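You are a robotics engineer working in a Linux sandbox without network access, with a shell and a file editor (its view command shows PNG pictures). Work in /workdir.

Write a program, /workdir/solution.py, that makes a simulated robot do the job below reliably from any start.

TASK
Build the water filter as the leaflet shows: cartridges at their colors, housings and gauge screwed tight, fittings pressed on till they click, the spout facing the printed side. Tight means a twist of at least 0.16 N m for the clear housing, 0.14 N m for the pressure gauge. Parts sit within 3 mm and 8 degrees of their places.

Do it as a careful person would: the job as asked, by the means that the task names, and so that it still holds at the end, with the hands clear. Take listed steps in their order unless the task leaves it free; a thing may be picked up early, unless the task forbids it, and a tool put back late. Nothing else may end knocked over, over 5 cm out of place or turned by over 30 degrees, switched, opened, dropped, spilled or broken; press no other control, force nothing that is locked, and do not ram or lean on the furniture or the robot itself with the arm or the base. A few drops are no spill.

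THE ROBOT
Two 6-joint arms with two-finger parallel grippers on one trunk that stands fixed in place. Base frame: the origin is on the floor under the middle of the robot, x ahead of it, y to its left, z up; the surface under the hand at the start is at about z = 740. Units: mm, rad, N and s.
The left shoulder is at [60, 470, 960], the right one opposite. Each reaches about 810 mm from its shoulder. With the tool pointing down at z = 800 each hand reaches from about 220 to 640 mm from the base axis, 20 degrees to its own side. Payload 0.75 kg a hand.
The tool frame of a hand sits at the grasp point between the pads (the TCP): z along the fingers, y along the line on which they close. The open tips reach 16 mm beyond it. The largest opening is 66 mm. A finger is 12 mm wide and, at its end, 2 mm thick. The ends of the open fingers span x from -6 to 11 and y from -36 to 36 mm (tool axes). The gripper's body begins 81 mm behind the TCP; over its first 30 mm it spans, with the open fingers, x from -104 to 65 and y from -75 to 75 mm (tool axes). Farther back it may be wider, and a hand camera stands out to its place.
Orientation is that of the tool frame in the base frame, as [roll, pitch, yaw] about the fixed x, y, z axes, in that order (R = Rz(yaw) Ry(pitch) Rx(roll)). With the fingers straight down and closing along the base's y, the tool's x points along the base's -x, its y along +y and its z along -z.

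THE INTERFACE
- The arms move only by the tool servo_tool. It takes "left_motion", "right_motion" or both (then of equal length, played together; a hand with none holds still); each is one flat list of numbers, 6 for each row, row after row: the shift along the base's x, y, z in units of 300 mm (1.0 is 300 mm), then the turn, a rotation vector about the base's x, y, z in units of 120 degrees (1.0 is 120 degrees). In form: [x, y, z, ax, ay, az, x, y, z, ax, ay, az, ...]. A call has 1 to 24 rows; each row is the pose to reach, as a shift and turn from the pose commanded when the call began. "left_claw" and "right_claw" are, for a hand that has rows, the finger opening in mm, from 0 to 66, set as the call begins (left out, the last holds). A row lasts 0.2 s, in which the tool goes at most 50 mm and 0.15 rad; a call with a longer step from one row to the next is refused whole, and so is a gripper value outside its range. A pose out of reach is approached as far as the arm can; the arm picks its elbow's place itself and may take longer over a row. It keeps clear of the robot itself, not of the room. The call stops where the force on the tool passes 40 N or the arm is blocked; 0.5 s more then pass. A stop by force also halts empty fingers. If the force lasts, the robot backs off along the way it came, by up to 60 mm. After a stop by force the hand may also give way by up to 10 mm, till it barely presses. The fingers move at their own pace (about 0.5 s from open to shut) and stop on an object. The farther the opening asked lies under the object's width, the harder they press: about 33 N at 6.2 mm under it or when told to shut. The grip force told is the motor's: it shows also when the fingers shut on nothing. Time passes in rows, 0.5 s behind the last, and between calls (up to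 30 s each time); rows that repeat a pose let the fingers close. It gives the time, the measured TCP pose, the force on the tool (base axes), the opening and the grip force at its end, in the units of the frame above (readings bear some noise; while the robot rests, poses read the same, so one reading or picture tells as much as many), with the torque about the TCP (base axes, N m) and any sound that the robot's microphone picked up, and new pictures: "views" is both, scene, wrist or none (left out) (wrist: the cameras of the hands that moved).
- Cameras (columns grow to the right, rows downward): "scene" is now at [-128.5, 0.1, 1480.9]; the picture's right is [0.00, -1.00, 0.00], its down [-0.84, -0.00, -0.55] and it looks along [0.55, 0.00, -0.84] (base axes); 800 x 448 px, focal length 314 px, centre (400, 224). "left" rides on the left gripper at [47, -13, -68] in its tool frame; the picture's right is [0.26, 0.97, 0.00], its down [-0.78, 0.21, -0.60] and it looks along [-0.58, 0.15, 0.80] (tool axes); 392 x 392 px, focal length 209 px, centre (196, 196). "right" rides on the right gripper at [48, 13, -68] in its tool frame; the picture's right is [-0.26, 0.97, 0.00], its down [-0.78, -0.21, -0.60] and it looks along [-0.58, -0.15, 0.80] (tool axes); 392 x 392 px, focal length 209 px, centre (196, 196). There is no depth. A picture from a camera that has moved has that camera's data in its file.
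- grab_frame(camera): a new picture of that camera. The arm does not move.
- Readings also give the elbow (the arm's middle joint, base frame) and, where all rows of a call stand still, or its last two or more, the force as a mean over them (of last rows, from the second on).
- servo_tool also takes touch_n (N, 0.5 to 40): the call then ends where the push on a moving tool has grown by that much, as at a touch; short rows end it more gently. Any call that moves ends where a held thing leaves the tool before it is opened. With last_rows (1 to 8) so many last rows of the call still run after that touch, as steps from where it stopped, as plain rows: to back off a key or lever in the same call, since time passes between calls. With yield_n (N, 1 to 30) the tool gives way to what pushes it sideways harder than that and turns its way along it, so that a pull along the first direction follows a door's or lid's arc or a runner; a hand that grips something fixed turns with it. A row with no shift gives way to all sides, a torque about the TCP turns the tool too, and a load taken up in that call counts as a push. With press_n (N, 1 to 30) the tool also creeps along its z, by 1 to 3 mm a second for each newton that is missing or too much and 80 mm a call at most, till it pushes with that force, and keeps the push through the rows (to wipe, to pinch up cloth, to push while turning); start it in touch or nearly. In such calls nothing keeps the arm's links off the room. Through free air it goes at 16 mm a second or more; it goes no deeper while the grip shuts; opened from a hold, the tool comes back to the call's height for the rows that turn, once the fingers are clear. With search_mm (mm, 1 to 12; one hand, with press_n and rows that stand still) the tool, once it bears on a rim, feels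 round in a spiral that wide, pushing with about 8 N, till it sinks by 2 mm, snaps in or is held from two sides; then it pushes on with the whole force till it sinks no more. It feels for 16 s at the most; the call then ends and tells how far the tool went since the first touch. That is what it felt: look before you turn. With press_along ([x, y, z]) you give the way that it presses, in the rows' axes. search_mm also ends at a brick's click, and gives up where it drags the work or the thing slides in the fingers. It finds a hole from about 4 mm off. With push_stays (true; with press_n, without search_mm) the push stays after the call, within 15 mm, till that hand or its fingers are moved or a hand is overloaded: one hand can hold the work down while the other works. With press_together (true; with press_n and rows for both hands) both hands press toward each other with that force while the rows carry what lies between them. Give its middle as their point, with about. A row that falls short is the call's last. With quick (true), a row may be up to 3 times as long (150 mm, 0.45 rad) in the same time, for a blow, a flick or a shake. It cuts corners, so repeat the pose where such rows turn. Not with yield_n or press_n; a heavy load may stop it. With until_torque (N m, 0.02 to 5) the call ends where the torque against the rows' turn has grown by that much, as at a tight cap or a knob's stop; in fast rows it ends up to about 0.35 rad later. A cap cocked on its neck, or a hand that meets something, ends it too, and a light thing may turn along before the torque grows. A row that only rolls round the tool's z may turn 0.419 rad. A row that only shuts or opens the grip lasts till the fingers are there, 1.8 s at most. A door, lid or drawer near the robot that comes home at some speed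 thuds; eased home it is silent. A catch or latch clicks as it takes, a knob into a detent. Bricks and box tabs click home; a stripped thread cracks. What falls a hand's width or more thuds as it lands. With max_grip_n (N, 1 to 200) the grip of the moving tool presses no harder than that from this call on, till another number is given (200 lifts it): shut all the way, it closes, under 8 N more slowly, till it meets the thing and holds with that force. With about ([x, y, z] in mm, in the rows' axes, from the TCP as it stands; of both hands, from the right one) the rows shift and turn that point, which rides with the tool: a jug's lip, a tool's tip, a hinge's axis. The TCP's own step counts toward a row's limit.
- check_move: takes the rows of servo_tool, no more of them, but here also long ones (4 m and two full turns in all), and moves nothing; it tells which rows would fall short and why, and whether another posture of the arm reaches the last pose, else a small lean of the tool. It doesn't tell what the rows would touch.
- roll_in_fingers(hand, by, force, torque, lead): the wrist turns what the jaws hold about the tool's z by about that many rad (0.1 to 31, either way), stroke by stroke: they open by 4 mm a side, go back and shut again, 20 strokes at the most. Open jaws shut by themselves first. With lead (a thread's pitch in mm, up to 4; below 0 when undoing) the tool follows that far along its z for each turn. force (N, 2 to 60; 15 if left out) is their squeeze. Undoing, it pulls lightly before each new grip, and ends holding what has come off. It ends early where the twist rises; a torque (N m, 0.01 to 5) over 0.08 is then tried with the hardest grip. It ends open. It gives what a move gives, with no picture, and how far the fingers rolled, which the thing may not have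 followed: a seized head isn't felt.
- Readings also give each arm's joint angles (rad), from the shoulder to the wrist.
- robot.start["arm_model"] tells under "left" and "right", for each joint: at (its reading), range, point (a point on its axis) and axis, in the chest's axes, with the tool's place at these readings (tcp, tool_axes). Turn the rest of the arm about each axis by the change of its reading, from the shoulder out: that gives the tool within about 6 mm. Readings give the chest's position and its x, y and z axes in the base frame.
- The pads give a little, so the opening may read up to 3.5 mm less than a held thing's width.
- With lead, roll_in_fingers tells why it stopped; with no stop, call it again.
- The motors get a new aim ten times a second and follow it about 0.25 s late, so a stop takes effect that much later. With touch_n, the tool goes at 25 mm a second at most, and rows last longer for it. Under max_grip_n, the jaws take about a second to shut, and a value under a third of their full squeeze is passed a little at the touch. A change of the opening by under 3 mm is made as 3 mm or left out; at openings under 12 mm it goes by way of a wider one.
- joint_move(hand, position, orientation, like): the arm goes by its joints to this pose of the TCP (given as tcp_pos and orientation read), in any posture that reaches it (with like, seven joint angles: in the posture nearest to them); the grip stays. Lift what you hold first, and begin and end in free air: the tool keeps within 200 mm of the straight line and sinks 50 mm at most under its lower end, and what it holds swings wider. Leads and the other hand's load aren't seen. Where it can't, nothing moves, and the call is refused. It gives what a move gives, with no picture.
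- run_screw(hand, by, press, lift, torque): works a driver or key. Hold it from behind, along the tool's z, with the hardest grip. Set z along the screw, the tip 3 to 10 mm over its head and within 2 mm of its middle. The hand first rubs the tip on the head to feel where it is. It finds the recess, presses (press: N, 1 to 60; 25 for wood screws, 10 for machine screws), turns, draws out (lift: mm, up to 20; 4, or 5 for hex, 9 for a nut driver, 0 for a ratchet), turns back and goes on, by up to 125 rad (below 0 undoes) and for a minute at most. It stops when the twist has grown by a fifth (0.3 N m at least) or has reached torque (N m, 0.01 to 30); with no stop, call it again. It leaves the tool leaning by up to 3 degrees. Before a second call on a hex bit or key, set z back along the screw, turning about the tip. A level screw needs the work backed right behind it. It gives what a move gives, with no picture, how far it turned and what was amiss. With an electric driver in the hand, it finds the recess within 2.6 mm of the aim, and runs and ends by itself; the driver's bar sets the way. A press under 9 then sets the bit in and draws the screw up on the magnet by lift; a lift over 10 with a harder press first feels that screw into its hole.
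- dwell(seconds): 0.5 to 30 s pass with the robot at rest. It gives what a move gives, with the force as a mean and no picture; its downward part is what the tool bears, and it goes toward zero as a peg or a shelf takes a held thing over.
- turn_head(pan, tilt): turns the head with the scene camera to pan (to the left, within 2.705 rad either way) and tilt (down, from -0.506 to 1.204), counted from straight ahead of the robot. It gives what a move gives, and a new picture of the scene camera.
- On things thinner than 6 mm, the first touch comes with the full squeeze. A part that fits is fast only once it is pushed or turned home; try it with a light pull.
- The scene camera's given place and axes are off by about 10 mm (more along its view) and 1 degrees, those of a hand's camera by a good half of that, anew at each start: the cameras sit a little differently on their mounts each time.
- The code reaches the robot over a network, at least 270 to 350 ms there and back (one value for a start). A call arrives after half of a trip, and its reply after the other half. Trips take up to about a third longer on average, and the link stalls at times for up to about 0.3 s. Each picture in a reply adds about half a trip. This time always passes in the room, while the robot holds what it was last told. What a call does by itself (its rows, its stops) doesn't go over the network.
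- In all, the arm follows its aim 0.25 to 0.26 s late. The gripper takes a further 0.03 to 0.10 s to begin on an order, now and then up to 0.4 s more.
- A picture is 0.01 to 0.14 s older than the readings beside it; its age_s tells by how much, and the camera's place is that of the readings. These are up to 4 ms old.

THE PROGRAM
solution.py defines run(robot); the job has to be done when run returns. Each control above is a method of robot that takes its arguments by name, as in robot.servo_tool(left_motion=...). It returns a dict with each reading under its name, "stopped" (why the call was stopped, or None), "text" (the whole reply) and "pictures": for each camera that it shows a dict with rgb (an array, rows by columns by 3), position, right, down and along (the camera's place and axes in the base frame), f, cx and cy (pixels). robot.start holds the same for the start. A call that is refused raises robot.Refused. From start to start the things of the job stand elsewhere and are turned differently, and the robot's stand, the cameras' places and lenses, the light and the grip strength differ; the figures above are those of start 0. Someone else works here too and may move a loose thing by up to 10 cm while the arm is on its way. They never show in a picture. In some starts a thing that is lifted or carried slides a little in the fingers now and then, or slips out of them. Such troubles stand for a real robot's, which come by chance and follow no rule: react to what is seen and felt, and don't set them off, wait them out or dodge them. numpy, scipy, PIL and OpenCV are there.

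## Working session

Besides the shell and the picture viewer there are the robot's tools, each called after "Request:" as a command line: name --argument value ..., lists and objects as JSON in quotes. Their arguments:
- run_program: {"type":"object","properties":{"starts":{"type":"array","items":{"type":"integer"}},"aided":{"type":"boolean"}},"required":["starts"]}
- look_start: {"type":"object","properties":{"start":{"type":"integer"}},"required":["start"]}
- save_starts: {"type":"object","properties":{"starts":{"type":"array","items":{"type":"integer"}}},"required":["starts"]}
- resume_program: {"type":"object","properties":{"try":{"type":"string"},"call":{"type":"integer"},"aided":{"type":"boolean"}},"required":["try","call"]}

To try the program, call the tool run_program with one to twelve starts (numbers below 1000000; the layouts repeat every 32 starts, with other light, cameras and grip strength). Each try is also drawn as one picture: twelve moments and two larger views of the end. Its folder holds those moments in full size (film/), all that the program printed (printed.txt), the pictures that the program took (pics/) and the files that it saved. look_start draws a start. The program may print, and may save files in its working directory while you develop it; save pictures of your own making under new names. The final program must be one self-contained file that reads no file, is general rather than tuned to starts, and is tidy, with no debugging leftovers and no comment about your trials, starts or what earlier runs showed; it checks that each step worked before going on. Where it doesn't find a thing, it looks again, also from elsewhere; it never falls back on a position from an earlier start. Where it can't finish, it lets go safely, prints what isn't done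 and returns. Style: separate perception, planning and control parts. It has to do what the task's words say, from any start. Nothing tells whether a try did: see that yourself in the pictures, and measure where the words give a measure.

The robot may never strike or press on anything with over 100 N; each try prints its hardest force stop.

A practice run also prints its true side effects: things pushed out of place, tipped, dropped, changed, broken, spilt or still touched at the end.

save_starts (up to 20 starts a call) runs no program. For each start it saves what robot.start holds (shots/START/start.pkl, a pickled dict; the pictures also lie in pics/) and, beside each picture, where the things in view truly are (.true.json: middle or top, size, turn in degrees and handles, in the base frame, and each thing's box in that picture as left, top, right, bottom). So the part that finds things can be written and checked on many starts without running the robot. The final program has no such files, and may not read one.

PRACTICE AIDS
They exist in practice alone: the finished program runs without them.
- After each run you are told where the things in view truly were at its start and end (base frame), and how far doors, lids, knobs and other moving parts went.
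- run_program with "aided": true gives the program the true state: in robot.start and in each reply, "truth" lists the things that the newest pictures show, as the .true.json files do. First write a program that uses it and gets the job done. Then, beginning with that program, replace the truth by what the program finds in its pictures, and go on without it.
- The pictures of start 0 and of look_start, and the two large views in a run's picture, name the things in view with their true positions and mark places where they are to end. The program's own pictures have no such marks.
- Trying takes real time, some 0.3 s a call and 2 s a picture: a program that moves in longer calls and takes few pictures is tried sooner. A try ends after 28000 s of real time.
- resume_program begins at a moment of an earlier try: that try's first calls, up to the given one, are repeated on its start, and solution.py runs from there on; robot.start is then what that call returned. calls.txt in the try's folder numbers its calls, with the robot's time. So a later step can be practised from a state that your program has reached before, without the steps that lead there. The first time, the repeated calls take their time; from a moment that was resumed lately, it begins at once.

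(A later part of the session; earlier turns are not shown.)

```bash
cd /workdir; cat src/00_geometry.py src/10_models.py src/12_parts.py
```

```text
"""Builds the three-stage water filter with two arms, as its leaflet shows.

The file has five parts: models (shapes and arm kinematics), perception (what is where), planning
(which hand, which grasp, which way), control (moving the soft arms precisely) and the job itself.
Lengths are in mm, angles in rad, forces in N; poses are 4x4 matrices.
"""
from dataclasses import dataclass, field
from functools import cache, cached_property
from itertools import product

import cv2
import numpy as np
from scipy.optimize import nnls
from scipy.spatial import ConvexHull
from scipy.spatial.transform import Rotation

DEG = np.pi / 180
TABLE_Z = 740.0
HANDS = ('left', 'right')


# ======================================================================================== geometry

def pose(x=0.0, y=0.0, z=0.0):
    """A pure shift; like the turns below it takes arrays and then gives arrays of poses."""
    out = np.zeros(np.broadcast(x, y, z).shape + (4, 4)) + np.eye(4)
    out[..., 0, 3], out[..., 1, 3], out[..., 2, 3] = x, y, z
    return out


def _turn(angle, i, j):
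    out = np.zeros(np.shape(angle) + (4, 4)) + np.eye(4)
    out[..., i, i] = out[..., j, j] = np.cos(angle)
    out[..., j, i] = np.sin(angle)
    out[..., i, j] = -out[..., j, i]
    return out


def rot_x(angle):
    return _turn(angle, 1, 2)


def rot_y(angle):
    return _turn(angle, 2, 0)


def rot_z(angle):
    return _turn(angle, 0, 1)


def frame(axes, origin):
    out = np.eye(4)
    out[:3, :3], out[:3, 3] = axes, origin
    return out


def inverse(T):
    return np.linalg.inv(T)


def carry(T, points):
    """Points given in the frame T, expressed in its parent frame."""
    return np.asarray(points, float) @ np.swapaxes(T[..., :3, :3], -1, -2) + (
        T[..., None, :3, 3] if np.ndim(points) > 1 else T[..., :3, 3])


def rotation_vector(R):
    return Rotation.from_matrix(R[:3, :3]).as_rotvec()


def twist(six):
    """The pose with the given shift and rotation vector."""
    return frame(cv2.Rodrigues(np.array(six[3:], float))[0], six[:3])


def between(A, B):
    """Shift and rotation vector that lead from A to B, in the axes of A."""
    step = inverse(A) @ B
    return np.r_[step[:3, 3], rotation_vector(step)]


def blend(A, B, share):
    return A @ twist(between(A, B) * share)


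def raised(T, height):
    return pose(z=height) @ T


def backed(T, distance):
    return T @ pose(z=-distance)


def on_table(x, y, yaw=0.0):
    return pose(x, y, TABLE_Z) @ rot_z(yaw)


def heading(T):
    return np.arctan2(T[..., 1, 0], T[..., 0, 0])


def wrapped(angle):
    return (angle + np.pi) % (2 * np.pi) - np.pi


def length(vectors):
    return np.linalg.norm(vectors, axis=-1)


def spread(shift, turn):
    """Covariance of a small pose error from its deviations in mm and in degrees."""
    return np.diag(np.r_[np.ones(3) * shift, np.ones(3) * turn * DEG] ** 2)


def covariance_at(T, covariance):
    """A pose's covariance as it shows in the frame T that is fixed to it."""
    R = T[:3, :3].T
    A = np.block([[R, R @ np.cross(T[:3, 3], np.eye(3))], [0 * R, R]])
    return A @ covariance @ A.T


# ========================================================================================== models

SHOULDER = {'left': pose(60, 470, 960), 'right': pose(60, -470, 960)}
JOINT_SIGN = {'left': np.array([-1, 1, 1, -1, 1, -1]), 'right': np.ones(6)}
JOINT_LOW = np.array([-3.054, -1.815, 0.035, -3.054, -1.832, -3.054])
JOINT_HIGH = np.array([3.054, 1.2217, 3.106, 3.054, 2.199, 3.054])
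ELBOW_OFFSET, LINK, HAND_LENGTH = 60.0, 300.0, 200.0
MAX_OPENING = 66.0


def links(q):
    """Frames of the six links and of the tool, seen from the shoulder."""
    q = np.moveaxis(np.asarray(q), -1, 0)
    waist = rot_z(q[0])
    upper = waist @ rot_y(q[1])
    fore = upper @ pose(ELBOW_OFFSET, 0, LINK) @ rot_y(q[2])
    roll = fore @ pose(z=LINK) @ rot_z(q[3])
    pitch = roll @ rot_y(q[4])
    hand = pitch @ rot_z(q[5])
    return waist, upper, fore, roll, pitch, hand, hand @ pose(z=HAND_LENGTH)


def forward(q):
    return links(q)[-1]


def solve_arm(T):
    """Joint angles (elbow up, wrist bent down) for tool poses seen from the shoulder; NaN out of reach."""
    wrist = T[..., :3, 3] - HAND_LENGTH * T[..., :3, 2]
    upper, offset = np.hypot(ELBOW_OFFSET, LINK), np.arctan2(ELBOW_OFFSET, LINK)
    cosine = (length(wrist) ** 2 - upper ** 2 - LINK ** 2) / (2 * upper * LINK)
    bend = np.arccos(np.where(np.abs(cosine) <= 1, cosine, np.nan))
    q1 = np.arctan2(wrist[..., 1], wrist[..., 0])
    q2 = (np.arctan2(length(wrist[..., :2]), wrist[..., 2]) - offset
          - np.arctan2(LINK * np.sin(bend), upper + LINK * np.cos(bend)))
    q3 = bend + offset
    M = rot_y(-q2 - q3) @ rot_z(-q1) @ T
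    return np.stack([q1, q2, q3, np.arctan2(M[..., 1, 2], M[..., 0, 2]), np.arccos(np.clip(M[..., 2, 2], -1, 1)),
                     np.arctan2(M[..., 2, 1], -M[..., 2, 0])], -1)


def joint_axes(q):
    frames = links(q)
    axes = np.array([F[:3, k] for F, k in zip(frames, (2, 1, 1, 2, 1, 2))])
    return axes, np.array([F[:3, 3] for F in frames[:6]]), frames


def jacobian(q, point=(0, 0, 0)):
    """Shift of a point of the tool, and turn of the tool, for each joint's motion."""
    axes, origins, frames = joint_axes(q)
    return np.vstack([np.cross(axes, carry(frames[-1], point) - origins).T, axes.T])


def gravity_torques(q):
    axes, origins, frames = joint_axes(q)
    torques = np.zeros(6)
    for kg, link, centre in ((0.79, 1, (20, 0, 227)), (0.74, 2, (0, 0, 186)), (0.115, 4, (0, 0, 45)),
                             (0.75, 5, (-10, 0, 100))):
        moments = np.cross(carry(frames[link], centre) - origins, (0, 0, -9.81e-3 * kg))
        torques[:link + 1] += (axes * moments).sum(1)[:link + 1]
    return torques


@dataclass(eq=False)
class Solid:
    """A convex piece of a thing. Only sharp ones have an outline that can be measured."""
    vertices: np.ndarray
    material: str
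    sharp: bool = True

    @cached_property
    def planes(self):
        return np.unique(ConvexHull(self.vertices).equations.round(5), axis=0)

    def moved(self, T):
        return Solid(carry(T, self.vertices), self.material, self.sharp)


def box(xs, ys, zs, material, sharp=True):
    return Solid(np.array(list(product(xs, ys, zs)), float), material, sharp)


def drum(radius, bottom, top, material, chamfer=0.0, x=0.0, y=0.0, sharp=True, sides=32):
    """An upright cylinder whose upper edge may be chamfered."""
    rings = [(bottom, radius), (top - chamfer, radius)] + [(top, radius - chamfer)] * (chamfer > 0)
    angles = np.arange(sides) * 2 * np.pi / sides
    scale = 2 / (1 + np.cos(np.pi / sides))
    return Solid(np.array([(x + scale * r * np.cos(a), y + scale * r * np.sin(a), z) for z, r in rings for a in angles]),
                 material, sharp)


def rod(radius, start, end, material):
    """A cylinder between two points (x, z) of the xz plane."""
    step = np.subtract(end, start)
    return drum(radius, 0, length(step), material, sides=16).moved(pose(start[0], 0, start[1]) @ rot_y(np.arctan2(*step)))


def surface_points(solids, gap):
    """Points all over the solids, about `gap` apart; corners come first."""
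    points = [solid.vertices for solid in solids]
    for solid in solids:
        for corners in solid.vertices[ConvexHull(solid.vertices).simplices]:
            n = int(np.ptp(corners, axis=0).max() / gap * 1.5) + 1
            points.append(np.array([(i, j, n - i - j) for i in range(n + 1) for j in range(n + 1 - i)]) @ corners / n)
    points = np.vstack(points)
    return points[np.unique(np.round(points / gap), axis=0, return_index=True)[1]]


def finger_solids(opening):
    """The ends of both fingers in the tool frame, and masks for their upper parts."""
    tip = [(8.5, 0, 16.4), (-1.3, 0, 16.4), (8.5, 1.8, 16.4), (-1.3, 2, 16.4), (13, 2, -8), (-9.3, 2.2, -8),
           (13, 11, -8), (-9.3, 11, -8), (18.7, 4, -32), (-18.3, 4.6, -32), (18.7, 22, -32), (-18.3, 19, -32)]
    root = [(x, y, z) for xs, ys, z in (((-20, 22), (1, 22), -24), ((-32, 34), (1, 32), -44), ((-30, 32), (1, 34), -62))
            for x in xs for y in ys]
    return [Solid((np.array(corners) + (0, opening / 2, 0)) * (1, side, 1), material, material != 'mask')
            for corners, material in ((tip, 'black'), (root, 'mask')) for side in (-1, 1)]


HAND_BODY = [box((-36, 30), (-78, 78), (-110, -70), 'mask'), box((-114, -36), (-24, 24), (-150, -92), 'mask'),
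             drum(15, -27, 27, 'mask', sides=12).moved(pose(50, 0, -82) @ rot_x(np.pi / 2)),
             drum(38, -245, -110, 'mask', sides=8)]
TCP = np.zeros(3)
PAD = np.array([3.6, 0, 11.0])
FINGERTIP = np.array([3.6, 0, 16.4])

PLATE_TOP, BOSS_TOP, POST_TOP, PORT_TOP = 26.0, 40.0, 70.0, 39.0
POSTS = [(x, 28.0) for x in (-88.0, 0.0, 88.0)]
PORTS = [(x, -44.0) for x in (-124.0, -62.0, 0.0, 62.0, 124.0)]


def base_solids():
    plate = [(sx * (150 - inset), sy * (68 - inset), z) for sx in (-1, 1) for sy in (-1, 1)
             for z, inset in ((3, 1.5), (4.5, 0), (PLATE_TOP - 1.5, 0), (PLATE_TOP, 1.5))]
    return ([Solid(np.array(plate), 'white')]
            + [box((x - 34, x + 34), (-22, -6), (PLATE_TOP, PLATE_TOP + 0.1), colour)
               for x, colour in ((0, 'black'), (88, 'orange'))]
            + [drum(23, PLATE_TOP, BOSS_TOP, 'white', 0, *post) for post in POSTS]
            + [drum(5.9, BOSS_TOP, POST_TOP, 'grey', 2, *post) for post in POSTS]
            + [drum(4.9, PLATE_TOP, PORT_TOP, 'brass' if k == 1 else 'grey', 1.5, *port) for k, port in enumerate(PORTS)])


def ring_solids(outer, inner, bottom, top, material, pieces=12):
    arcs = (np.arange(pieces)[:, None] + np.linspace(0, 1, 4)) * 2 * np.pi / pieces
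    return [Solid(np.array([(r * np.cos(a), r * np.sin(a), z) for z in (bottom, top)
                            for r, angles in ((outer, arc), (inner, arc[[0, -1]])) for a in angles]), material)
            for arc in arcs]


HUB_TOP = 26.0


def spout_solids(hub, hub_top, tube, material):
    arch = [(24 * (1 - np.cos(a)), 103.5 + 24 * np.sin(a)) for a in np.linspace(0, np.pi, 7)]
    line = [(0, hub_top)] + arch + [(48, 94)]
    return [drum(hub, 0, hub_top, material, 1)] + [rod(tube, a, b, material) for a, b in zip(line, line[1:])]


def lying(height, middle, pitch=0.0, roll=0.0):
    """A part on its side, its axis along x; the point at `middle` on its axis is `height` over the origin."""
    return pose(z=height) @ rot_y(np.pi / 2 + pitch) @ rot_z(np.pi / 2 + roll) @ pose(z=-middle)


@dataclass(eq=False)
class Kind:
    """A sort of thing. Its frame has z up and its origin under its axis, as it sits in the filter."""
    name: str
    solids: list
    rests: list = field(default_factory=lambda: [np.eye(4)])
    round: bool = True
    least_share: float = 0.55
    gleam: list = None

    def look(self, rest):
        """The solids that show in a picture: of a mirror lying on the table only what reflects the room."""
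        return self.gleam if self.gleam and rest else self.solids

    @cached_property
    def vertices(self):
        return np.vstack([solid.vertices for solid in self.solids])

    @cached_property
    def skin(self):
        return surface_points(self.solids, 10)

    @cached_property
    def height(self):
        return self.vertices[:, 2].max()

    @cached_property
    def radius(self):
        return length(self.vertices[:, :2]).max()

    def alike(self, T, count=24):
        """All poses that put this sort of thing into the same space as T does."""
        return T[..., None, :, :] @ rot_z(np.linspace(0, 2 * np.pi, count if self.round else 1, endpoint=False))

    def yaws(self, rest):
        """The turns on the table that look different."""
        if self.round and abs(rest[2, 2]) > 0.99:
            return np.zeros(1)
        extent = length(carry(rest, self.vertices)[:, :2]).max()
        return np.linspace(0, 2 * np.pi, 4 * int(2 + extent / 9), endpoint=False)


def cartridge(colour):
    return Kind(colour + ' cartridge', [drum(19.8, 0, 90, colour, 1), drum(7, 90, 90.05, 'mask', sharp=False)])


BASE = Kind('filter base', base_solids(), round=False)
SEAL = Kind('rubber seal', ring_solids(14.9, 6.9, 0, 9, 'black'))
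CAP = Kind('blue cap', [drum(23.5, 0, 9, 'blue', 1), drum(11, 9, 17, 'blue')])
CARTRIDGES = [cartridge(colour) for colour in ('white', 'black', 'orange')]
RED_CAP = Kind('red port cap', [drum(10, 0, 19, 'red', 1.5)])
KNOB = Kind('green flow knob', [drum(15.8, 0, 22, 'green', 1.5)])
GAUGE = Kind('pressure gauge', [drum(8.5, 0, 18.5, 'brass'), drum(20, 18.5, 32.4, 'black', 1), drum(18, 32.4, 32.5, 'white')])
ELBOW = Kind('inlet elbow', [drum(10.6, 0, 29.7, 'grey', 0.7), rod(7, (0, 20.7), (23.4, 20.7), 'grey'),
                             rod(5.5, (23.4, 20.7), (27.8, 20.7), 'blue')],
             [np.eye(4), lying(10.6, 15, roll=-9 * DEG), lying(10.6, 15, roll=189 * DEG)], round=False)
HOUSING = Kind('clear housing', ring_solids(28.8, 26.4, 0, 17.8, 'white')
               + [drum(28, 17.8, 108, 'clear', sharp=False), drum(28.8, 108, 130.8, 'white', 1.5)],
               [np.eye(4), lying(28.8, 65.4)])
SPOUT = Kind('spout', spout_solids(17, HUB_TOP, 4.5, 'mirror'),
             [np.eye(4), lying(13, 60, 6.5 * DEG), lying(13, 60, 6.5 * DEG, np.pi)],
             round=False, least_share=0.4, gleam=spout_solids(16, 23, 3.5, 'gleam'))
LEAFLET = Kind('leaflet', [box((0, 3), (-210, 210), zs, material, material != 'mask').moved(rot_y(28 * DEG))
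                           for zs, material in (((0, 110), 'white'), ((110, 302), 'mask'))]
               + [box((8, 150), (-210, 210), (0, 3), 'mask', False)], round=False)
TABLE = Kind('table', [box((-360, 360), (-650, 650), (-1, 0), 'wood')], round=False)
PLATFORM = box((-300, 183), (-700, 700), (765, 833), 'mask', False)
PARTS = [CARTRIDGES[2], CARTRIDGES[0], *[HOUSING] * 3, CARTRIDGES[1], *[CAP] * 3, GAUGE, KNOB, RED_CAP, SPOUT, ELBOW,
         *[SEAL] * 3]


@dataclass(eq=False)
class Thing:
    """One real thing and where it is believed to be; `mount` is its pose on the base once it sits there."""
    kind: Kind
    pose: np.ndarray = None
    rest: int = 0
    doubt: float = 0.0
    mount: np.ndarray = None

    @property
    def spot(self):
        """Its place on the table: the frame that its rest pose is given in."""
        return self.pose @ inverse(self.kind.rests[self.rest])

    @property
    def pieces(self):
        return [(solid, self.pose) for solid in self.kind.solids]


@dataclass(eq=False)
class Place:
    """Where a part belongs on the base, and how it is fixed there.

    The heights are those of its lower end: where it meets the base, where it is let go, where it lodges by itself.
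    """
    kind: Kind
    xy: tuple
    entry: float
    release: float
    lodge: float
    fixing: str = ''
    yaw: float = 0.0
    part: Thing = None
    done: bool = False

    def mount(self, z):
        return pose(*self.xy, z) @ rot_z(self.yaw)

    def __str__(self):
        return self.kind.name + (f' of stage {POSTS.index(self.xy) + 1}' if self.xy in POSTS else '')


def leaflet_steps():
    """The places in the order of the leaflet."""
    return ([Place(ELBOW, PORTS[0], PORT_TOP, 27, 27, 'press', np.pi),
             Place(RED_CAP, PORTS[2], PORT_TOP, 27, 27, 'press'),
             Place(KNOB, PORTS[3], PORT_TOP, 27, 27, 'press'),
             Place(GAUGE, PORTS[1], PORT_TOP, 32, 31, 'screw')]
            + [Place(SEAL, post, POST_TOP, 44, BOSS_TOP) for post in POSTS]
            + [Place(kind, post, POST_TOP, 51, 49) for post, kind in zip(POSTS, CARTRIDGES)]
            + [Place(CAP, post, 139, 135, 133.5) for post in POSTS]
            + [Place(HOUSING, post, 143, 37, 35.5, 'screw') for post in POSTS]
            + [Place(SPOUT, PORTS[4], PORT_TOP, 27, 27, 'press', -np.pi / 2)])
```

```bash
cd /workdir; cat src/20_view.py src/22_calibration.py
```

```text
# ====================================================================================== perception

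# Each material's colour next to that of the table: mean and deviation of (log brightness, red - blue, green excess).
MATERIALS = {
    'wood': ((-0.05, 0.0, 0.0), (0.25, 0.07, 0.025)),
    'white': ((0.70, -0.44, 0.01), (0.22, 0.08, 0.03)),
    'grey': ((0.20, -0.52, 0.0), (0.28, 0.08, 0.03)),
    'black': ((-0.72, -0.34, 0.0), (0.30, 0.12, 0.04)),
    'blue': ((-0.05, -1.35, -0.04), (0.25, 0.25, 0.06)),
    'red': ((-0.35, 0.55, -0.40), (0.35, 0.18, 0.09)),
    'green': ((-0.25, -0.73, 0.48), (0.33, 0.17, 0.11)),
    'orange': ((0.10, 0.65, 0.05), (0.30, 0.22, 0.05)),
    'brass': ((-0.15, 0.50, 0.22), (0.40, 0.25, 0.08)),
    'gleam': ((0.30, -0.32, 0.02), (0.35, 0.12, 0.03)),
    'mirror': ((0.25, -0.30, 0.02), (0.40, 0.13, 0.03)),
    'clear': ((0.20, -0.36, 0.01), (0.20, 0.09, 0.03)),
}
COLOUR_AXES = np.array([[1 / 3, 1, -0.5], [1 / 3, 0, 1], [1 / 3, -1, -0.5]], np.float32)
EDGE_WEIGHTS = np.array([0.7, 0.8, 0.9], np.float32)
NEAR_PLANE = 10.0


def colour_of(rgb):
    return np.log(np.asarray(rgb, np.float32) + 12) @ COLOUR_AXES


@dataclass
class Fit:
    """A pose found from an outline, its covariance (own axes), and how much of the outline was really there."""
    pose: np.ndarray
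    covariance: np.ndarray
    share: float
    points: int


class View:
    """One picture. `locate` gives its camera's pose; `screens` are (solid, pose) pairs of the robot that may show."""

    def __init__(self, picture, locate, screens):
        self.image = cv2.GaussianBlur(np.asarray(picture['rgb'], np.float32), (0, 0), 0.6)
        self.size = np.array(self.image.shape[1::-1])
        self.focal, self.centre = picture['f'], np.array([picture['cx'], picture['cy']]) - 0.5
        self.locate, self.camera = locate, locate()
        self._screens = [(solid, self.local(T)) for solid, T in screens]
        self.wood = None
        self.cover = np.ones(self.image.shape[:2], np.float32)
        self._likeness = {}

    @property
    def screens(self):
        return [(solid, self.camera @ T) for solid, T in self._screens]

    def local(self, T):
        return inverse(self.camera) @ T

    def project(self, local_points):
        return local_points[..., :2] / np.maximum(local_points[..., 2:], 1e-6) * self.focal + self.centre

    def pixel(self, points):
        return self.project(carry(inverse(self.camera), points))

    def rays(self, pixels):
        return np.concatenate([(pixels - self.centre) / self.focal, np.ones(pixels.shape[:-1] + (1,))], -1)

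    def on_plane(self, pixels, z):
        rays = self.rays(np.asarray(pixels, float)) @ self.camera[:3, :3].T
        return self.camera[:3, 3] + rays * ((z - self.camera[2, 3]) / np.minimum(rays[..., 2:], -1e-3))

    def contains(self, pixels, border=0):
        return ((pixels >= border) & (pixels <= self.size - 1 - border)).all(-1)

    def contour(self, solid, local_pose):
        """The corners of a solid's silhouette in order: in the camera's frame and in pixels."""
        points = carry(local_pose, solid.vertices)
        front = points[:, 2] >= NEAR_PLANE
        if not front.any():
            return None
        if not front.all():
            a, b = points[front][:, None], points[~front][None]
            cuts = a + (b - a) * (a[..., 2:] - NEAR_PLANE) / (a[..., 2:] - b[..., 2:])
            points = np.vstack([points[front], cuts.reshape(-1, 3)])
        pixels = self.project(points)
        order = cv2.convexHull(pixels.astype(np.float32), returnPoints=False)[:, 0]
        return points[order], pixels[order]

    # ---- regions: which pixels look like a material, and where a shape matches them

    def paint(self, canvas, solid, local_pose, value, shrink=1, corner=(0, 0)):
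        contour = self.contour(solid, local_pose)
        if contour is not None:
            pixels = (contour[1] + 0.5) / shrink - 0.5 - corner
            cv2.fillConvexPoly(canvas, (pixels.clip(-3e4, 3e4) * 16).round().astype(np.int32), value, shift=4)

    def mask(self, pieces, margin=0):
        canvas = np.zeros(self.cover.shape, np.uint8)
        for solid, T in pieces:
            self.paint(canvas, solid, self.local(T), 1)
        return cv2.dilate(canvas, np.ones((2 * margin + 1,) * 2, np.uint8)) > 0

    def ignore(self, mask):
        self.restore(self.cover * ~mask)

    def restore(self, cover):
        self.cover = cover
        self._likeness = {key: value for key, value in self._likeness.items() if key[1] is None}

    @cached_property
    def colours(self):
        return colour_of(self.image)

    def density(self, material):
        mean, deviation = np.array(MATERIALS[material], np.float32)
        distance = (((self.colours - self.wood - mean) / deviation) ** 2).sum(-1)
        return (1 + distance / 12) ** -7.5

    def likeness(self, material, shrink=None):
        """How surely each pixel shows the material; when shrunk, ignored pixels count as nothing."""
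        key = material, shrink
        if key not in self._likeness:
            if key == ('any', None):
                self._likeness[key] = np.ones_like(self.cover)
            elif shrink is None:
                own = self.density(material)
                self._likeness[key] = own / (own + (material != 'wood') * self.density('wood') + 0.02)
            else:
                self._likeness[key] = cv2.resize(self.likeness(material) * self.cover, None, fx=1 / shrink,
                                                 fy=1 / shrink, interpolation=cv2.INTER_AREA)
        return self._likeness[key]

    def match(self, solids, T, reach):
        """Slides the shape by up to `reach` pixels; gives the best score (1 is perfect) and the pixel shift."""
        local = self.local(T)
        corners = carry(local, np.vstack([solid.vertices for solid in solids]))
        pixels = self.project(corners).clip(-60, self.size + 60)
        extent = np.ptp(pixels, axis=0)
        if corners[:, 2].min() < NEAR_PLANE or extent.min() < 1:
            return -1.0, np.zeros(2)
        shrink = 2 ** int(np.clip(np.log2(np.sqrt(extent.prod()) / 28), 0, 3))
        corner = np.floor(pixels.min(0) / shrink).astype(int) - 4
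        width, height = (extent / shrink).astype(int) + 10
        materials = sorted({solid.material for solid in solids})
        labels = np.zeros((2 * height, 2 * width), np.uint8)
        centres = carry(T, np.array([solid.vertices.mean(0) for solid in solids]))
        for k in np.lexsort((-length(centres - self.camera[:3, 3]), np.round(centres[:, 2] / 3))):
            self.paint(labels, solids[k], local, materials.index(solids[k].material) + 1, shrink / 2, 2 * corner)
        steps = int(reach / shrink) + 1
        window = (int(width + 2 * steps), int(height + 2 * steps))
        shift = np.array([[1, 0, steps - corner[0]], [0, 1, steps - corner[1]]], float)

        def correlate(image, template):
            small = cv2.resize(4 * template.astype(np.float32), (width, height), interpolation=cv2.INTER_AREA)
            return cv2.matchTemplate(cv2.warpAffine(image, shift, window, flags=cv2.INTER_NEAREST), small, cv2.TM_CCORR)

        scores, whole = 0.0, np.zeros(labels.shape)
        for k, material in enumerate(materials, 1):
            inside = (labels == k).astype(np.uint8)
            if material != 'mask' and inside.any():
                around = cv2.dilate(inside, np.ones((11, 11), np.uint8)) * (labels == 0)
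                weight = np.sqrt(inside.sum())
                scores += correlate(self.likeness(material, shrink),
                                    inside / weight - around * weight / max(around.sum(), 5 * weight))
                whole += inside / weight
        if not whole.any():
            return -1.0, np.zeros(2)
        scores /= 0.2 * whole.sum() + 0.8 * np.maximum(correlate(self.likeness('any', shrink), whole), 0.4 * whole.sum())
        _, best, _, place = cv2.minMaxLoc(scores)
        return best, (np.array(place) - steps) * shrink

    def slide(self, kind, rest, spot, reach):
        """Best match of a thing resting near `spot`: its score and its spot."""
        score, shift = self.match(kind.look(rest), spot @ kind.rests[rest], reach)
        middle = carry(spot @ kind.rests[rest], (0, 0, kind.height / 2))
        return score, pose(*(self.on_plane(self.pixel(middle) + shift, middle[2]) - middle)) @ spot

    def search(self, kind, centre, radius, rests=None, yaws=None, keep=6):
        """The best places for a thing on the table within `radius` of `centre`: (score, rest, spot)."""
        gap = 0.17 * length(self.camera[:3, 3] - (*centre, TABLE_Z))
        steps = np.arange(-round(radius / gap), round(radius / gap) + 1) * gap
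        points = np.array([(centre[0] + dx, centre[1] + dy, TABLE_Z) for dx, dy in product(steps, steps)
                           if np.hypot(dx, dy) <= radius + gap / 2])
        evidence = cv2.dilate(sum(cv2.blur(self.likeness(material, 1), (3, 3)) for material in
                                  {solid.material for solid in kind.solids} - {'mask'}), np.ones((65, 65), np.uint8))
        found = []
        for point, pixel in zip(points, self.pixel(points)):
            if self.contains(pixel, -25) and evidence[tuple(pixel.clip(0, self.size - 1).astype(int)[::-1])] > 0.4:
                reach = self.focal * min(radius, 0.6 * gap) / length(self.camera[:3, 3] - point)
                for rest in range(len(kind.rests)) if rests is None else rests:
                    for yaw in kind.yaws(kind.rests[rest]) if yaws is None else yaws:
                        found.append((*self.slide(kind, rest, on_table(*point[:2], yaw), reach), rest))
        found.sort(key=lambda item: -item[0])
        best = []
        for _, spot, rest in found:
            crowd = sum(length(spot[:2, 3] - other[:2, 3]) < 20 for _, _, other in best)
            if crowd < 4 and len(best) < 4 * keep and length(spot[:2, 3] - centre) < radius + 15:
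                score, spot = self.slide(kind, rest, spot, 3)
                best.append((score, rest, spot))
        return sorted(best, key=lambda item: -item[0])

    # ---- edges: the exact pose of a shape from its outline

    def first_hits(self, pieces, pixels):
        """For each pixel the index of the nearest of the pieces (solid, local pose), or -1."""
        rays = self.rays(pixels)
        depth, index = np.full(len(rays), np.inf), np.full(len(rays), -1)
        for k, (solid, T) in enumerate(pieces):
            points = carry(T, solid.vertices)
            flat = points[:, :2] / np.maximum(points[:, 2:], 1e-3)
            near = np.flatnonzero(((rays[:, :2] >= flat.min(0)) & (rays[:, :2] <= flat.max(0))).all(1))
            if len(near):
                normals = solid.planes[:, :3] @ T[:3, :3].T
                slope = rays[near] @ normals.T + 1e-12
                crossing = (normals @ T[:3, 3] - solid.planes[:, 3]) / slope
                entry = np.where(slope < 0, crossing, 0).max(1)
                hit = (entry < np.where(slope > 0, crossing, np.inf).min(1)) & (entry < depth[near])
                depth[near[hit]], index[near[hit]] = entry[hit], k
        return index

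    def outline(self, solids, T, others):
        """Visible outline points: in the thing's frame, in pixels, their normals and the colour step across them.

        At the edge of a mirror the step is not known beforehand (NaN).
        """
        local = self.local(T)
        pieces = [(solid, local) for solid in solids if solid.material != 'clear']
        samples = [(np.zeros(0, int), np.zeros((0, 3)), np.zeros((0, 2)), np.zeros((0, 2)))]
        for k, (solid, _) in enumerate(pieces):
            contour = self.contour(solid, local) if solid.sharp else None
            if contour is None:
                continue
            corners, pixels = contour
            sides = np.roll(pixels, -1, 0) - pixels
            lengths = length(sides) + 1e-9
            ends = np.cumsum(lengths)
            along = np.arange(1.2, ends[-1], 2.5)
            i = np.searchsorted(ends, along)
            share = (1 - (ends[i] - along) / lengths[i])[:, None]
            a, b = corners[i], np.roll(corners, -1, 0)[i]
            points = ((1 - share) * a / a[:, 2:] + share * b / b[:, 2:]) / ((1 - share) / a[:, 2:] + share / b[:, 2:])
            sample = (np.full(len(i), k), points, pixels[i] + share * sides[i], sides[i, ::-1] * (1, -1) / lengths[i, None])
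            samples.append([column[self.contains(sample[2], 4)] for column in sample])
        owner, points, pixels, normals = map(np.concatenate, zip(*samples))
        pieces += [(solid, self.local(place)) for solid, place in others if solid.material != 'clear']
        hits = self.first_hits(pieces, np.vstack([pixels + normals * step for step in (-2, -0.7, 0.7, 3)])).reshape(4, -1)
        names = np.array([solid.material for solid, _ in pieces] + ['white' if solids[0].material == 'wood' else 'wood'])
        colours = np.array([MATERIALS.get(name, MATERIALS['wood'])[0] for name in names]) * EDGE_WEIGHTS
        step = colours[hits[2]] - colours[hits[1]]
        mirror = (names[hits[1]] == 'mirror') & (names[hits[2]] != 'mirror')
        good = ((hits[1] == owner) & ((length(step) > 0.15) | mirror) & (names[hits[2]] == names[hits[3]])
                & (names[hits] != 'mask').all(0))
        step[mirror] = np.nan
        return carry(inverse(local), points[good]), pixels[good], normals[good], step[good]

    def edge_offsets(self, pixels, normals, steps, reach):
        """How far along each normal the expected colour step really lies, and how clear it is."""
        offsets = np.arange(-reach - 2, reach + 2.01, 0.5)
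        grid = pixels[:, None] + normals[:, None] * offsets[:, None]
        grids = [(grid + side * (normals[:, ::-1] * (-1, 1))[:, None]).astype(np.float32) for side in (-1, 0, 1)]
        rgb = sum(cv2.remap(self.image, g[..., 0], g[..., 1], cv2.INTER_LINEAR, borderMode=cv2.BORDER_REPLICATE)
                  for g in grids) / 3
        colours = colour_of(rgb) * EDGE_WEIGHTS
        change, offsets = colours[:, 4:] - colours[:, :-4], offsets[2:-2]
        size = np.nan_to_num(length(steps), nan=0.45)[:, None]
        wanted = np.where(np.isnan(steps[:, :1]), length(change), np.einsum('nsc,nc->ns', change, steps / size))
        clarity = (wanted - 0.5 * np.sqrt(np.maximum((change ** 2).sum(2) - wanted ** 2, 0))) / size
        peak = (wanted[:, 1:-1] >= wanted[:, 2:]) & (wanted[:, 1:-1] > wanted[:, :-2])
        merit = peak * clarity[:, 1:-1].clip(0, 0.5) * np.exp(-0.8 * (offsets[1:-1] / reach) ** 2)
        rows, best = np.arange(len(pixels)), merit.argmax(1) + 1
        around = rgb[rows[:, None], best[:, None] + np.arange(-1, 6)]
        rise = np.diff(np.einsum('nsc,nc->ns', around, around[:, -1] - around[:, 0])).clip(0) ** 2 + 1e-6
        return (offsets[best] + rise @ np.arange(-1.25, 1.3, 0.5) / rise.sum(1),
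                ((clarity[rows, best] * (merit[rows, best - 1] > 0) - 0.06) / 0.2).clip(0, 1))

    def fit(self, solids, expected, covariance, others=(), start=None, reaches=(8, 5, 3, 2.5), tries=1, enough=0.88):
        """Fits the outline of the solids, given the expected pose and its covariance in the thing's own axes.

        While too little of the outline is met, it starts anew from a jittered pose.
        """
        best, dice = None, np.random.default_rng(0)
        start = expected if start is None else start
        jitter = np.linalg.inv(np.linalg.inv(covariance) + np.linalg.inv(spread(6, 4)))
        for attempt in range(tries):
            offset = dice.multivariate_normal(np.zeros(6), jitter) * (attempt > 0)
            fit = self.converge(solids, expected, covariance, others, start @ twist(offset), reaches)
            if best is None or fit.share > best.share:
                best = fit
            if best.share >= enough:
                break
        return best

    def converge(self, solids, expected, covariance, others, T, reaches):
        prior = np.linalg.inv(covariance)
        for reach in reaches:
            points, pixels, normals, steps = self.outline(solids, T, others)
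            if len(points) < 6:
                return Fit(expected, covariance, 0.0, 0)
            offsets, clarity = self.edge_offsets(pixels, normals, steps, reach)
            local = self.local(T)
            seen = carry(local, points)
            pull = (self.focal / seen[:, 2:] * np.c_[normals, -(normals * seen[:, :2]).sum(1) / seen[:, 2]]) @ local[:3, :3]
            J, error, move = np.c_[pull, np.cross(points, pull)], between(expected, T), np.zeros(6)
            for scale in np.geomspace(reach, max(reach / 5, 0.6), 6):
                weights = clarity / (1 + ((offsets - J @ move) / scale) ** 2) ** 2 / max(scale, 1) ** 2
                information = J.T @ (J * weights[:, None]) + prior
                move = np.linalg.solve(information, J.T @ (weights * offsets) - prior @ error)
            T = T @ twist(move)
        good = (np.abs(offsets - J @ move) < 1) & (clarity > 0.2)
        return Fit(T, np.linalg.inv(information), good.mean(), int(good.sum()))


def tool_reading(reading, hand):
    return frame(Rotation.from_euler('xyz', reading[hand + '_orientation']).as_matrix(), reading[hand + '_tcp_pos'])


def joint_reading(reading, hand):
    """Joint angles, taken from the tool pose because that is given more finely than they are."""
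    given = np.delete(reading[hand + '_joint angles'], 2) * JOINT_SIGN[hand]
    fine = solve_arm(inverse(SHOULDER[hand]) @ tool_reading(reading, hand))
    return fine if np.abs(fine - given).max() < 0.02 else given


def camera_reading(picture):
    return frame(np.array([picture['right'], picture['down'], picture['along']]).T, picture['position'])


class Calibration:
    """Kalman filter over the errors of arms and cameras, and over the pose of the filter base that reveals them.

    Per arm: offsets of six joints, of the camera on its mount and of the shoulder.
    """
    ARM = np.r_[np.array([0.7, 0.5, 0.5, 2.5, 2.5, 2.5]) * DEG, 4, 4, 7, np.full(3, 0.7 * DEG),
                7, 5, 1.5, 0.3 * DEG, 0.3 * DEG, 1e-5]
    PRIOR = np.r_[ARM, ARM, 8, 8, 20, np.full(3, 0.9 * DEG), 60, 60, 0.2]
    FIRST = {'left': 0, 'right': 18}
    SCENE, BASE = slice(36, 42), slice(42, 45)

    def __init__(self, start):
        self.mounts = {hand: inverse(tool_reading(start, hand)) @ camera_reading(start['pictures'][hand]) for hand in HANDS}
        self.state = np.zeros(len(self.PRIOR))
        self.forget()

    def forget(self):
        self.covariance = np.diag(self.PRIOR ** 2)

    def loosen_base(self, shift, turn, spot=None):
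        """The base may have moved by about that much (mm, degrees), maybe to a known spot."""
        if spot is not None:
            self.state[self.BASE] = *spot[:2, 3], heading(spot)
        self.covariance[self.BASE, self.BASE] += np.diag([shift, shift, turn * DEG]) ** 2

    def _six(self, hand, group):
        return self.state[self.FIRST[hand] + 6 * group:][:6]

    def shoulder(self, hand):
        return SHOULDER[hand] @ twist(self._six(hand, 2))

    def tool(self, hand, q):
        """Where the tool truly is when the joints read q."""
        return self.shoulder(hand) @ forward(q + self._six(hand, 0))

    def joints(self, hand, T):
        """What the joints read when the tool truly is at T."""
        return solve_arm(inverse(self.shoulder(hand)) @ T) - self._six(hand, 0)

    def mount(self, hand):
        return self.mounts[hand] @ twist(self._six(hand, 1))

    def camera(self, hand, q):
        return self.tool(hand, q) @ self.mount(hand)

    def scene_camera(self, picture):
        return camera_reading(picture) @ twist(self.state[self.SCENE])

    @property
    def base(self):
        return on_table(*self.state[self.BASE])

    def sensitivity(self, predict):
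        """How the pose that `predict` gives changes with each number of the state."""
        state, first, columns = self.state, predict(), []
        for step in np.diag(self.PRIOR * 1e-3):
            self.state = state + step
            columns.append(between(first, predict()) / step.sum())
        self.state = state
        return np.array(columns).T

    def observe(self, view, solids, predict, noise, least_share, **options):
        """Fits solids whose pose before the camera `predict` gives, and learns from the fit if it is a good one."""
        A = self.sensitivity(predict)
        expected, doubt = view.camera @ predict(), A @ self.covariance @ A.T + noise
        fit = view.fit(solids, expected, doubt, **options)
        surprise = between(expected, fit.pose)
        if fit.share < least_share or fit.points < 40 or surprise @ np.linalg.solve(doubt, surprise) > 60:
            return None
        gain = self.covariance @ A.T @ np.linalg.inv(doubt)
        self.state = self.state + gain @ surprise
        self.covariance = self.covariance - gain @ (doubt - fit.covariance) @ gain.T
        view.camera = view.locate()
        return fit
```

```bash
cd /workdir; cat src/24_world.py src/30_space.py
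```

```text
UNCONFIRMED = 25.0
WORK_AREA = (500, 50), 700
SLIPS = [(pivot, sag) for sag in (0, 6) for pivot in (0, 6, -6, 14, -14, 24, -24, 36, -36)]


class World:
    """What is known of the table and the things on it."""

    def __init__(self, start):
        self.calibration = Calibration(start)
        self.table = Thing(TABLE)
        self.leaflet = Thing(LEAFLET)
        self.base = Thing(BASE)
        self.parts = [Thing(kind) for kind in PARTS]
        self.refuted = []
        self.wood = {}

    def loose(self, kind=None):
        return [thing for thing in self.parts if thing.mount is None and thing.pose is not None and kind in (None, thing.kind)]

    def missing(self):
        return [thing for thing in self.parts if thing.pose is None]

    def pieces(self, without=()):
        things = [self.base, self.leaflet, *self.parts]
        return [piece for thing in things if thing.pose is not None and thing not in without for piece in thing.pieces]

    def lies_on_table(self, points, margin):
        return (np.abs(carry(inverse(self.table.pose), points)[..., :2]) < TABLE.vertices.max(0)[:2] - margin).all(-1)

    def view(self, reading, camera):
        """The picture of a reading, with the camera's true pose and the table's colour in it."""
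        picture, screens = reading['pictures'][camera], [(PLATFORM, np.eye(4))]
        if camera in HANDS:
            q = joint_reading(reading, camera)
            screens += [(solid, self.calibration.tool(camera, q)) for solid in finger_solids(reading[camera + '_gripper_width'])]
            view = View(picture, lambda: self.calibration.camera(camera, q), screens)
        else:
            view = View(picture, lambda: self.calibration.scene_camera(picture), screens)
        view.ignore(view.mask(screens, 2))
        top = self.table.pieces if self.table.pose is not None else [(box((350, 700), (-450, 450), (-1, 0), 'wood'), on_table(0, 0))]
        bare = view.mask(top) & ~view.mask(screens + self.pieces(), 4)
        if bare.sum() > 15000 or camera not in self.wood:
            self.wood[camera] = np.median(view.colours[bare if bare.any() else view.cover > 0], 0)
        view.wood = self.wood[camera]
        return view

    # ---- furniture, base and calibration

    def find_furniture(self, view):
        """Finds the leaflet and the table in an overview."""
        flat = spread((40, 40, 0.1), (0.01, 0.01, 5))
        found = view.search(LEAFLET, (730, 50), 300, yaws=np.arange(-40, 41, 4) * DEG)
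        self.leaflet.pose = view.fit(LEAFLET.solids, found[0][2], flat).pose
        _, spot = max((view.slide(TABLE, 0, on_table(610, 0, yaw), 50) for yaw in np.arange(-20, 21, 2) * DEG),
                      key=lambda item: item[0])
        self.table.pose = view.fit(TABLE.solids, spot, flat, self.leaflet.pieces + view.screens,
                                   reaches=(24, 16, 10, 5, 3)).pose

    def move_base(self, shift, turn, spot=None):
        """The base may have moved by about that much (mm, degrees), maybe to a known spot."""
        self.calibration.loosen_base(shift, turn, spot)
        self.base.pose = self.calibration.base
        for thing in self.parts:
            if thing.mount is not None:
                thing.pose = self.base.pose @ thing.mount

    def observe_base(self, view, least_share, **options):
        fit = self.calibration.observe(view, BASE.solids, lambda: inverse(view.locate()) @ self.calibration.base,
                                       spread(0.3, 0.1), least_share, others=self.pieces([self.base]) + view.screens, **options)
        self.move_base(0, 0)
        return fit is not None

    def search_base(self, view, centre, radius, yaws=None):
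        """The spot at which the base, with what is built on it, fits the picture best."""
        mounted = [solid.moved(thing.mount) for thing in self.parts if thing.mount is not None for solid in thing.kind.solids]
        built = Kind(BASE.name, BASE.solids + mounted, round=False)
        spots = [spot @ turn for _, _, spot in view.search(built, centre, radius, yaws=yaws)[:4]
                 for turn in [np.eye(4)] + [rot_z(np.pi)] * (yaws is None)]
        fits = [view.fit(built.solids, spot, spread((10, 10, 3), (1, 1, 4)), view.screens) for spot in spots]
        best = max(fits, key=lambda fit: fit.share, default=None)
        return None if best is None else on_table(*best.pose[:2, 3], heading(best.pose))

    def find_base(self, view):
        """Measures the base where it is believed to be; failing that, searches the picture for it."""
        if self.base.pose is not None:
            self.move_base(1, 0.4)
            if self.observe_base(view, 0.7, tries=3):
                return True
        before = self.calibration.state.copy(), self.calibration.covariance.copy()
        spot = self.search_base(view, (450, 50) if self.base.pose is None else self.base.pose[:2, 3], 200)
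        if spot is None:
            return False
        self.move_base(10, 4, spot)
        if self.observe_base(view, 0.6, tries=3):
            return True
        self.calibration.state, self.calibration.covariance = before
        self.move_base(0, 0)
        return False

    def calibrate(self, overview, readings):
        """Learns the errors of arms and cameras from an overview and each hand's pictures; tells how many were of use."""
        calibration, used = self.calibration, {}
        for rough in (True, False):
            calibration.forget()
            self.observe_base(self.view(overview, 'scene'), 0.6)
            for hand, series in readings.items():
                view = self.view(series[0], hand)
                view.image = np.mean([self.view(reading, hand).image for reading in series], 0)
                calibration.observe(view, finger_solids(series[0][hand + '_gripper_width']),
                                    lambda: inverse(calibration.mount(hand)), spread(0.1, 0.15), 0.6,
                                    reaches=(20, 14, 10, 6, 4, 2.5), tries=12, enough=0.95)
            for hand, series in readings.items():
                used[hand] = 0
                for reading in series:
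                    view = self.view(reading, hand)
                    found = view.search(BASE, self.base.pose[:2, 3], 50,
                                        yaws=heading(self.base.pose) + np.array([-5, 0, 5]) * DEG) if rough else []
                    used[hand] += self.observe_base(view, 0.78, start=found[0][2] if found else None, tries=8,
                                                    reaches=(14, 10, 6, 4, 2.5) if rough else (5, 3, 2))
        return used

    # ---- parts

    def discover(self, view, centre, radius):
        """Looks for the parts whose places are not known, among the pixels that nothing else explains."""
        cover, found = view.cover.copy(), {}
        view.ignore(view.mask(self.pieces(), 1))
        for least, thing in product((0.62, 0.45, 0.33), self.missing()):
            kind = thing.kind
            if thing.pose is not None:
                continue
            if kind not in found:
                found[kind] = [(rest, spot) for _, rest, spot in view.search(kind, centre, radius)
                               if self.lies_on_table(spot[:3, 3], 5) and not any(
                                   kind is other and length(spot[:2, 3] - xy) < 25 for other, xy in self.refuted)]
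            ranked = [(*view.slide(kind, rest, spot, 1), rest) for rest, spot in found[kind][:8]]
            score, spot, rest = max(ranked, key=lambda item: item[0], default=(0, None, 0))
            if score > least:
                thing.pose, thing.rest, thing.doubt = spot @ kind.rests[rest], rest, UNCONFIRMED
                view.ignore(view.mask(thing.pieces, 1))
                del found[kind]
        view.restore(cover)

    def exposure(self, view, thing):
        """The share of the thing that the view should show."""
        points = carry(thing.pose, thing.kind.vertices[::7] * 0.9 + 0.1 * thing.kind.vertices.mean(0))
        pieces = [(solid, view.local(T)) for solid, T in thing.pieces + view.screens + self.pieces([thing])]
        pixels = view.pixel(points)
        return np.mean(view.contains(pixels, 3) & (view.first_hits(pieces, pixels) < len(thing.pieces)))

    def review(self, view):
        """Checks in an overview that the loose parts are still in their places, and looks for those that are not."""
        gone = [thing for thing in self.loose() if self.exposure(view, thing) > 0.8
                and view.slide(thing.kind, thing.rest, thing.spot, 4)[0] < 0.3]
        for thing in gone:
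            thing.pose = None
        self.discover(view, *WORK_AREA)

    def inspect(self, view, reach=380):
        """Measures the loose parts that a hand's camera sees well and that are not known as exactly yet."""
        for thing in self.loose():
            distance = length(view.camera[:3, 3] - thing.pose[:3, 3])
            if distance < min(reach, 120 * thing.doubt) and self.exposure(view, thing) > 0.8:
                self.refine(view, thing, thing.doubt)

    def refine(self, view, thing, radius):
        """Finds the thing near where it is believed to be and measures it by its outline. Gives the fit or None."""
        kind, others, cover = thing.kind, self.pieces([thing]), view.cover.copy()
        view.ignore(view.mask([(solid, T) for solid, T in others
                               if length(carry(T, solid.vertices.mean(0))[:2] - thing.spot[:2, 3]) > 10], 1))
        if radius >= UNCONFIRMED:
            found = view.search(kind, thing.spot[:2, 3], radius)[:4]
        else:
            score, spot = view.slide(kind, thing.rest, thing.spot, 4)
            found = [(score, thing.rest, spot)]
        view.restore(cover)
        fits = []
        for score, rest, spot in found:
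            if score > max(0.25, found[0][0] - 0.12):
                resting = kind.rests[rest]
                turns = len(kind.yaws(resting)) > 1
                fit = view.fit([solid.moved(resting) for solid in kind.look(rest)], spot,
                               spread((5, 5, 0.3), (0.3, 0.3, 12 if turns else 0.01)), others + view.screens, tries=2)
                fits.append((fit.share + score, fit, rest))
        _, fit, rest = max(fits, key=lambda item: item[0], default=(0, None, 0))
        if fit is None or fit.share < kind.least_share or fit.points < 12:
            return None
        thing.pose, thing.rest = on_table(*fit.pose[:2, 3], heading(fit.pose)) @ kind.rests[rest], rest
        thing.doubt = length(view.camera[:3, 3] - fit.pose[:3, 3]) / 150
        return fit

    def measure(self, view, thing, covariance, **options):
        """The pose of a part that is held or on the base, by its outline; None if it is not about where expected."""
        fit = view.fit(thing.kind.solids, thing.pose, covariance, self.pieces([thing]) + view.screens, **options)
        return fit if fit.share >= thing.kind.least_share and fit.points >= 12 else None

    def measure_held(self, view, thing, pads):
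        """The pose of a part that may have slid or pivoted between the pads; None if it is not there."""
        held, others, best = inverse(pads) @ thing.pose, self.pieces([thing]) + view.screens, None
        covariance = covariance_at(held, spread((2, 0.3, 2.5), (0.7, 4, 2)))
        for pivot, sag in SLIPS:
            expected = raised(pads, -sag) @ rot_y(pivot * DEG) @ held
            fit = view.fit(thing.kind.solids, expected, covariance, others, reaches=(12, 8, 5, 3, 2.5))
            if fit.points >= 12 and (best is None or fit.share > best.share + 0.04):
                best = fit
            if best is not None and best.share >= thing.kind.least_share + 0.33:
                break
        return best if best is not None and best.share >= thing.kind.least_share else None


# ======================================================================================== planning

BODY_POINTS = surface_points(HAND_BODY, 20)
ROBOT_BULK = [(box((-300, 190), (-700, 700), (765, 838), 'mask'), np.eye(4))] + [
    (drum(105, -130, 60, 'mask'), SHOULDER[hand]) for hand in HANDS]


@cache
def finger_points(opening):
    tips, roots = finger_solids(opening)[:2], finger_solids(opening)[2:]
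    return np.vstack([tips[0].vertices[:4], tips[1].vertices[:4], surface_points(tips, 8), surface_points(roots, 16)])


class Relief:
    """Height map of everything that the hands must keep off."""
    CELL, CORNER, SHAPE = 2.0, np.array([-100.0, -950.0]), (650, 950)

    def __init__(self, pieces):
        self.heights = np.zeros(self.SHAPE, np.float32)
        self._grown = {}
        for solid, T in [*pieces, *ROBOT_BULK]:
            cells = self.cells(carry(T, solid.vertices))
            low = cells.min(0)
            inside = np.zeros(cells.max(0) - low + 1, np.uint8)
            cv2.fillConvexPoly(inside, cv2.convexHull((cells - low)[:, ::-1].astype(np.int32)), 1)
            cells = np.argwhere(inside) + low
            planes = solid.planes @ inverse(T)
            roofs = planes[planes[:, 2] > 0.25]
            tops = (-(roofs[:, 3] + (cells * self.CELL + self.CORNER) @ roofs[:, :2].T) / roofs[:, 2]).min(1)
            np.maximum.at(self.heights, tuple(cells.T), tops)

    def cells(self, points):
        return np.rint((points[..., :2] - self.CORNER) / self.CELL).astype(np.int32).clip(0, np.subtract(self.SHAPE, 1))

    def grown(self, margin):
        if margin not in self._grown:
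            disc = cv2.getStructuringElement(cv2.MORPH_ELLIPSE, (2 * int(margin / self.CELL) + 1,) * 2)
            self._grown[margin] = cv2.dilate(self.heights, disc) + min(margin, 25)
        return self._grown[margin]

    def clear(self, points, margin, floor=0.0):
        """Whether all points (last but one axis) keep the margin from things, and `floor` from the table."""
        cells = self.cells(points)
        return (points[..., 2] > np.maximum(self.grown(margin)[cells[..., 0], cells[..., 1]], TABLE_Z + floor)).all(-1)

    def room(self, T, opening):
        """For each tool pose: 0 if the hand would touch, 1 if it just fits, up to 3 if it has plenty of room."""
        grades = np.zeros(len(T), int)
        for first in range(0, len(T), 500):
            batch = T[first:first + 500].astype(np.float32)
            fingers, body = carry(batch, finger_points(round(opening))), carry(batch, BODY_POINTS)
            fits = self.clear(fingers, 2.5, 1.2) & self.clear(body, 8, 6)
            grades[first:first + 500] = fits * (1 + self.clear(fingers, 8) * 1 + self.clear(body, 22, 14))
        return grades


def posture_cost(q):
    """How poorly the arm works in these postures; infinite beyond its limits and near its singular ones."""
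    elbow, wrist = q[..., 2], q[..., 4]
    usable = ((q > JOINT_LOW + 0.1) & (q < JOINT_HIGH - 0.1)).all(-1) & (elbow > 0.48) & (elbow < 2.75) & (wrist > 0.35)
    cost = (3 * (0.95 - elbow).clip(0) ** 2 + 2 * (0.7 - wrist).clip(0) ** 2 + (wrist - 1.7).clip(0)
            + 0.2 * q[..., 3] ** 2 + 0.02 * q[..., 5] ** 2)
    return np.where(usable, cost, np.inf)


def lean(T):
    """The angle between the fingers and straight down."""
    return np.arccos((-T[..., 2, 2]).clip(-1, 1))


@dataclass(eq=False)
class Grasp:
    """A way to hold a part: the tool's pose in the part's frame, and whether it serves to put the part in place."""
    tool: np.ndarray
    width: float
    opening: float
    force: float
    final: bool


def spares_hand(kind, tool):
    """Whether the part stays clear of the hand's body when the tool is at this pose in the part's frame."""
    points = np.c_[carry(inverse(tool), kind.skin), np.ones(len(kind.skin))]
    return all((points @ solid.planes.T).max(1).min() > 5 for solid in HAND_BODY)


def pinches(kind, site, width, tilts, final=(-20, 45), floor=None, force=200.0, spare=8.0):
    """Grasps that close along the y axis of `site` and tilt about it. `floor` is a surface under the fingertips."""
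    grasps = []
    for tilt in tilts:
        reach = 5.4 * np.cos(tilt * DEG) + 4.9 * abs(np.sin(tilt * DEG))
        rise = 0 if floor is None else max(0, floor + 1.8 + reach - site[2, 3])
        tool = site @ pose(z=rise) @ rot_y(np.pi - tilt * DEG) @ pose(*-PAD)
        if spares_hand(kind, tool):
            grasps.append(Grasp(tool, width, min(width + 2 * spare, MAX_OPENING), force,
                                final is not None and final[0] <= tilt <= final[1]))
    return grasps


@cache
def grasps_of(kind):
    upright, any_tilt, sides = range(-30, 61, 10), range(-130, 131, 10), (0, np.pi)
    if kind is SEAL:
        return pinches(kind, pose(z=5), 30, upright, floor=0, force=5)
    if kind is CAP:
        return pinches(kind, pose(z=13), 22, upright, floor=9)
    if kind is HOUSING:
        return (pinches(kind, pose(z=119), 57.6, any_tilt, (-5, 25))
                + [grasp for z in (92, 62, 32, 9) for grasp in pinches(kind, pose(z=z), 56.5, any_tilt, None)])
    if kind is BASE:
        return [grasp for post in POSTS for turn in np.arange(0, 360, 15) * DEG
                for grasp in pinches(kind, pose(*post, 35) @ rot_z(turn), 46, range(0, 51, 10), floor=PLATE_TOP + 1.5)]
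    if kind is ELBOW:
        return [grasp for side in sides for grasp in
                pinches(kind, pose(z=20.7) @ rot_z(side), 21.2, upright)
                + pinches(kind, pose(z=14.8) @ rot_z(side + 9 * DEG) @ rot_x(np.pi / 2), 29.7, range(0, 360, 15), None)
                + pinches(kind, pose(z=14.8) @ rot_z(side - 9 * DEG) @ rot_x(np.pi / 2), 29.7, range(0, 360, 15), None)
                + [grasp for roll in (-9 * DEG, 9 * DEG) for grasp in
                   pinches(kind, rot_z(roll) @ pose(8.6, 0, 20.7) @ rot_z(side + np.pi / 2), 38.4, any_tilt, None)]]
    if kind is SPOUT:
        tilts = [sign * tilt for sign in (-1, 1) for tilt in (45, 50, 55, 70, 85, 100, 115)]
        return [grasp for turn in range(0, 360, 15) for grasp in
                pinches(kind, pose(z=15) @ rot_z(turn * DEG), 34, tilts if turn % 180 in (75, 90, 105) else (45, 50), (40, 55), spare=11)]
    height = {GAUGE: 26, RED_CAP: 12, KNOB: 14}.get(kind, 72)
    return pinches(kind, pose(z=height), 2 * kind.radius, upright if len(kind.rests) == 1 else any_tilt)


@cache
def pushes_of(kind):
    """Tool poses (part's frame) to push a fitting down with the fingertips, and the opening: they straddle a spout."""
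    top, opening = (HUB_TOP, 13.0) if kind is SPOUT else (kind.height, 0.0)
    tools = [pose(z=top) @ rot_z(turn * DEG) @ rot_y(np.pi - tilt * DEG) @ pose(*-FINGERTIP) @ pose(4.9 * (tilt > 0))
             for turn in range(0, 360, 15) for tilt in (0, 10, 20, 30, 45, 50)]
    return np.array([tool for tool in tools if spares_hand(kind, tool)]), opening
```

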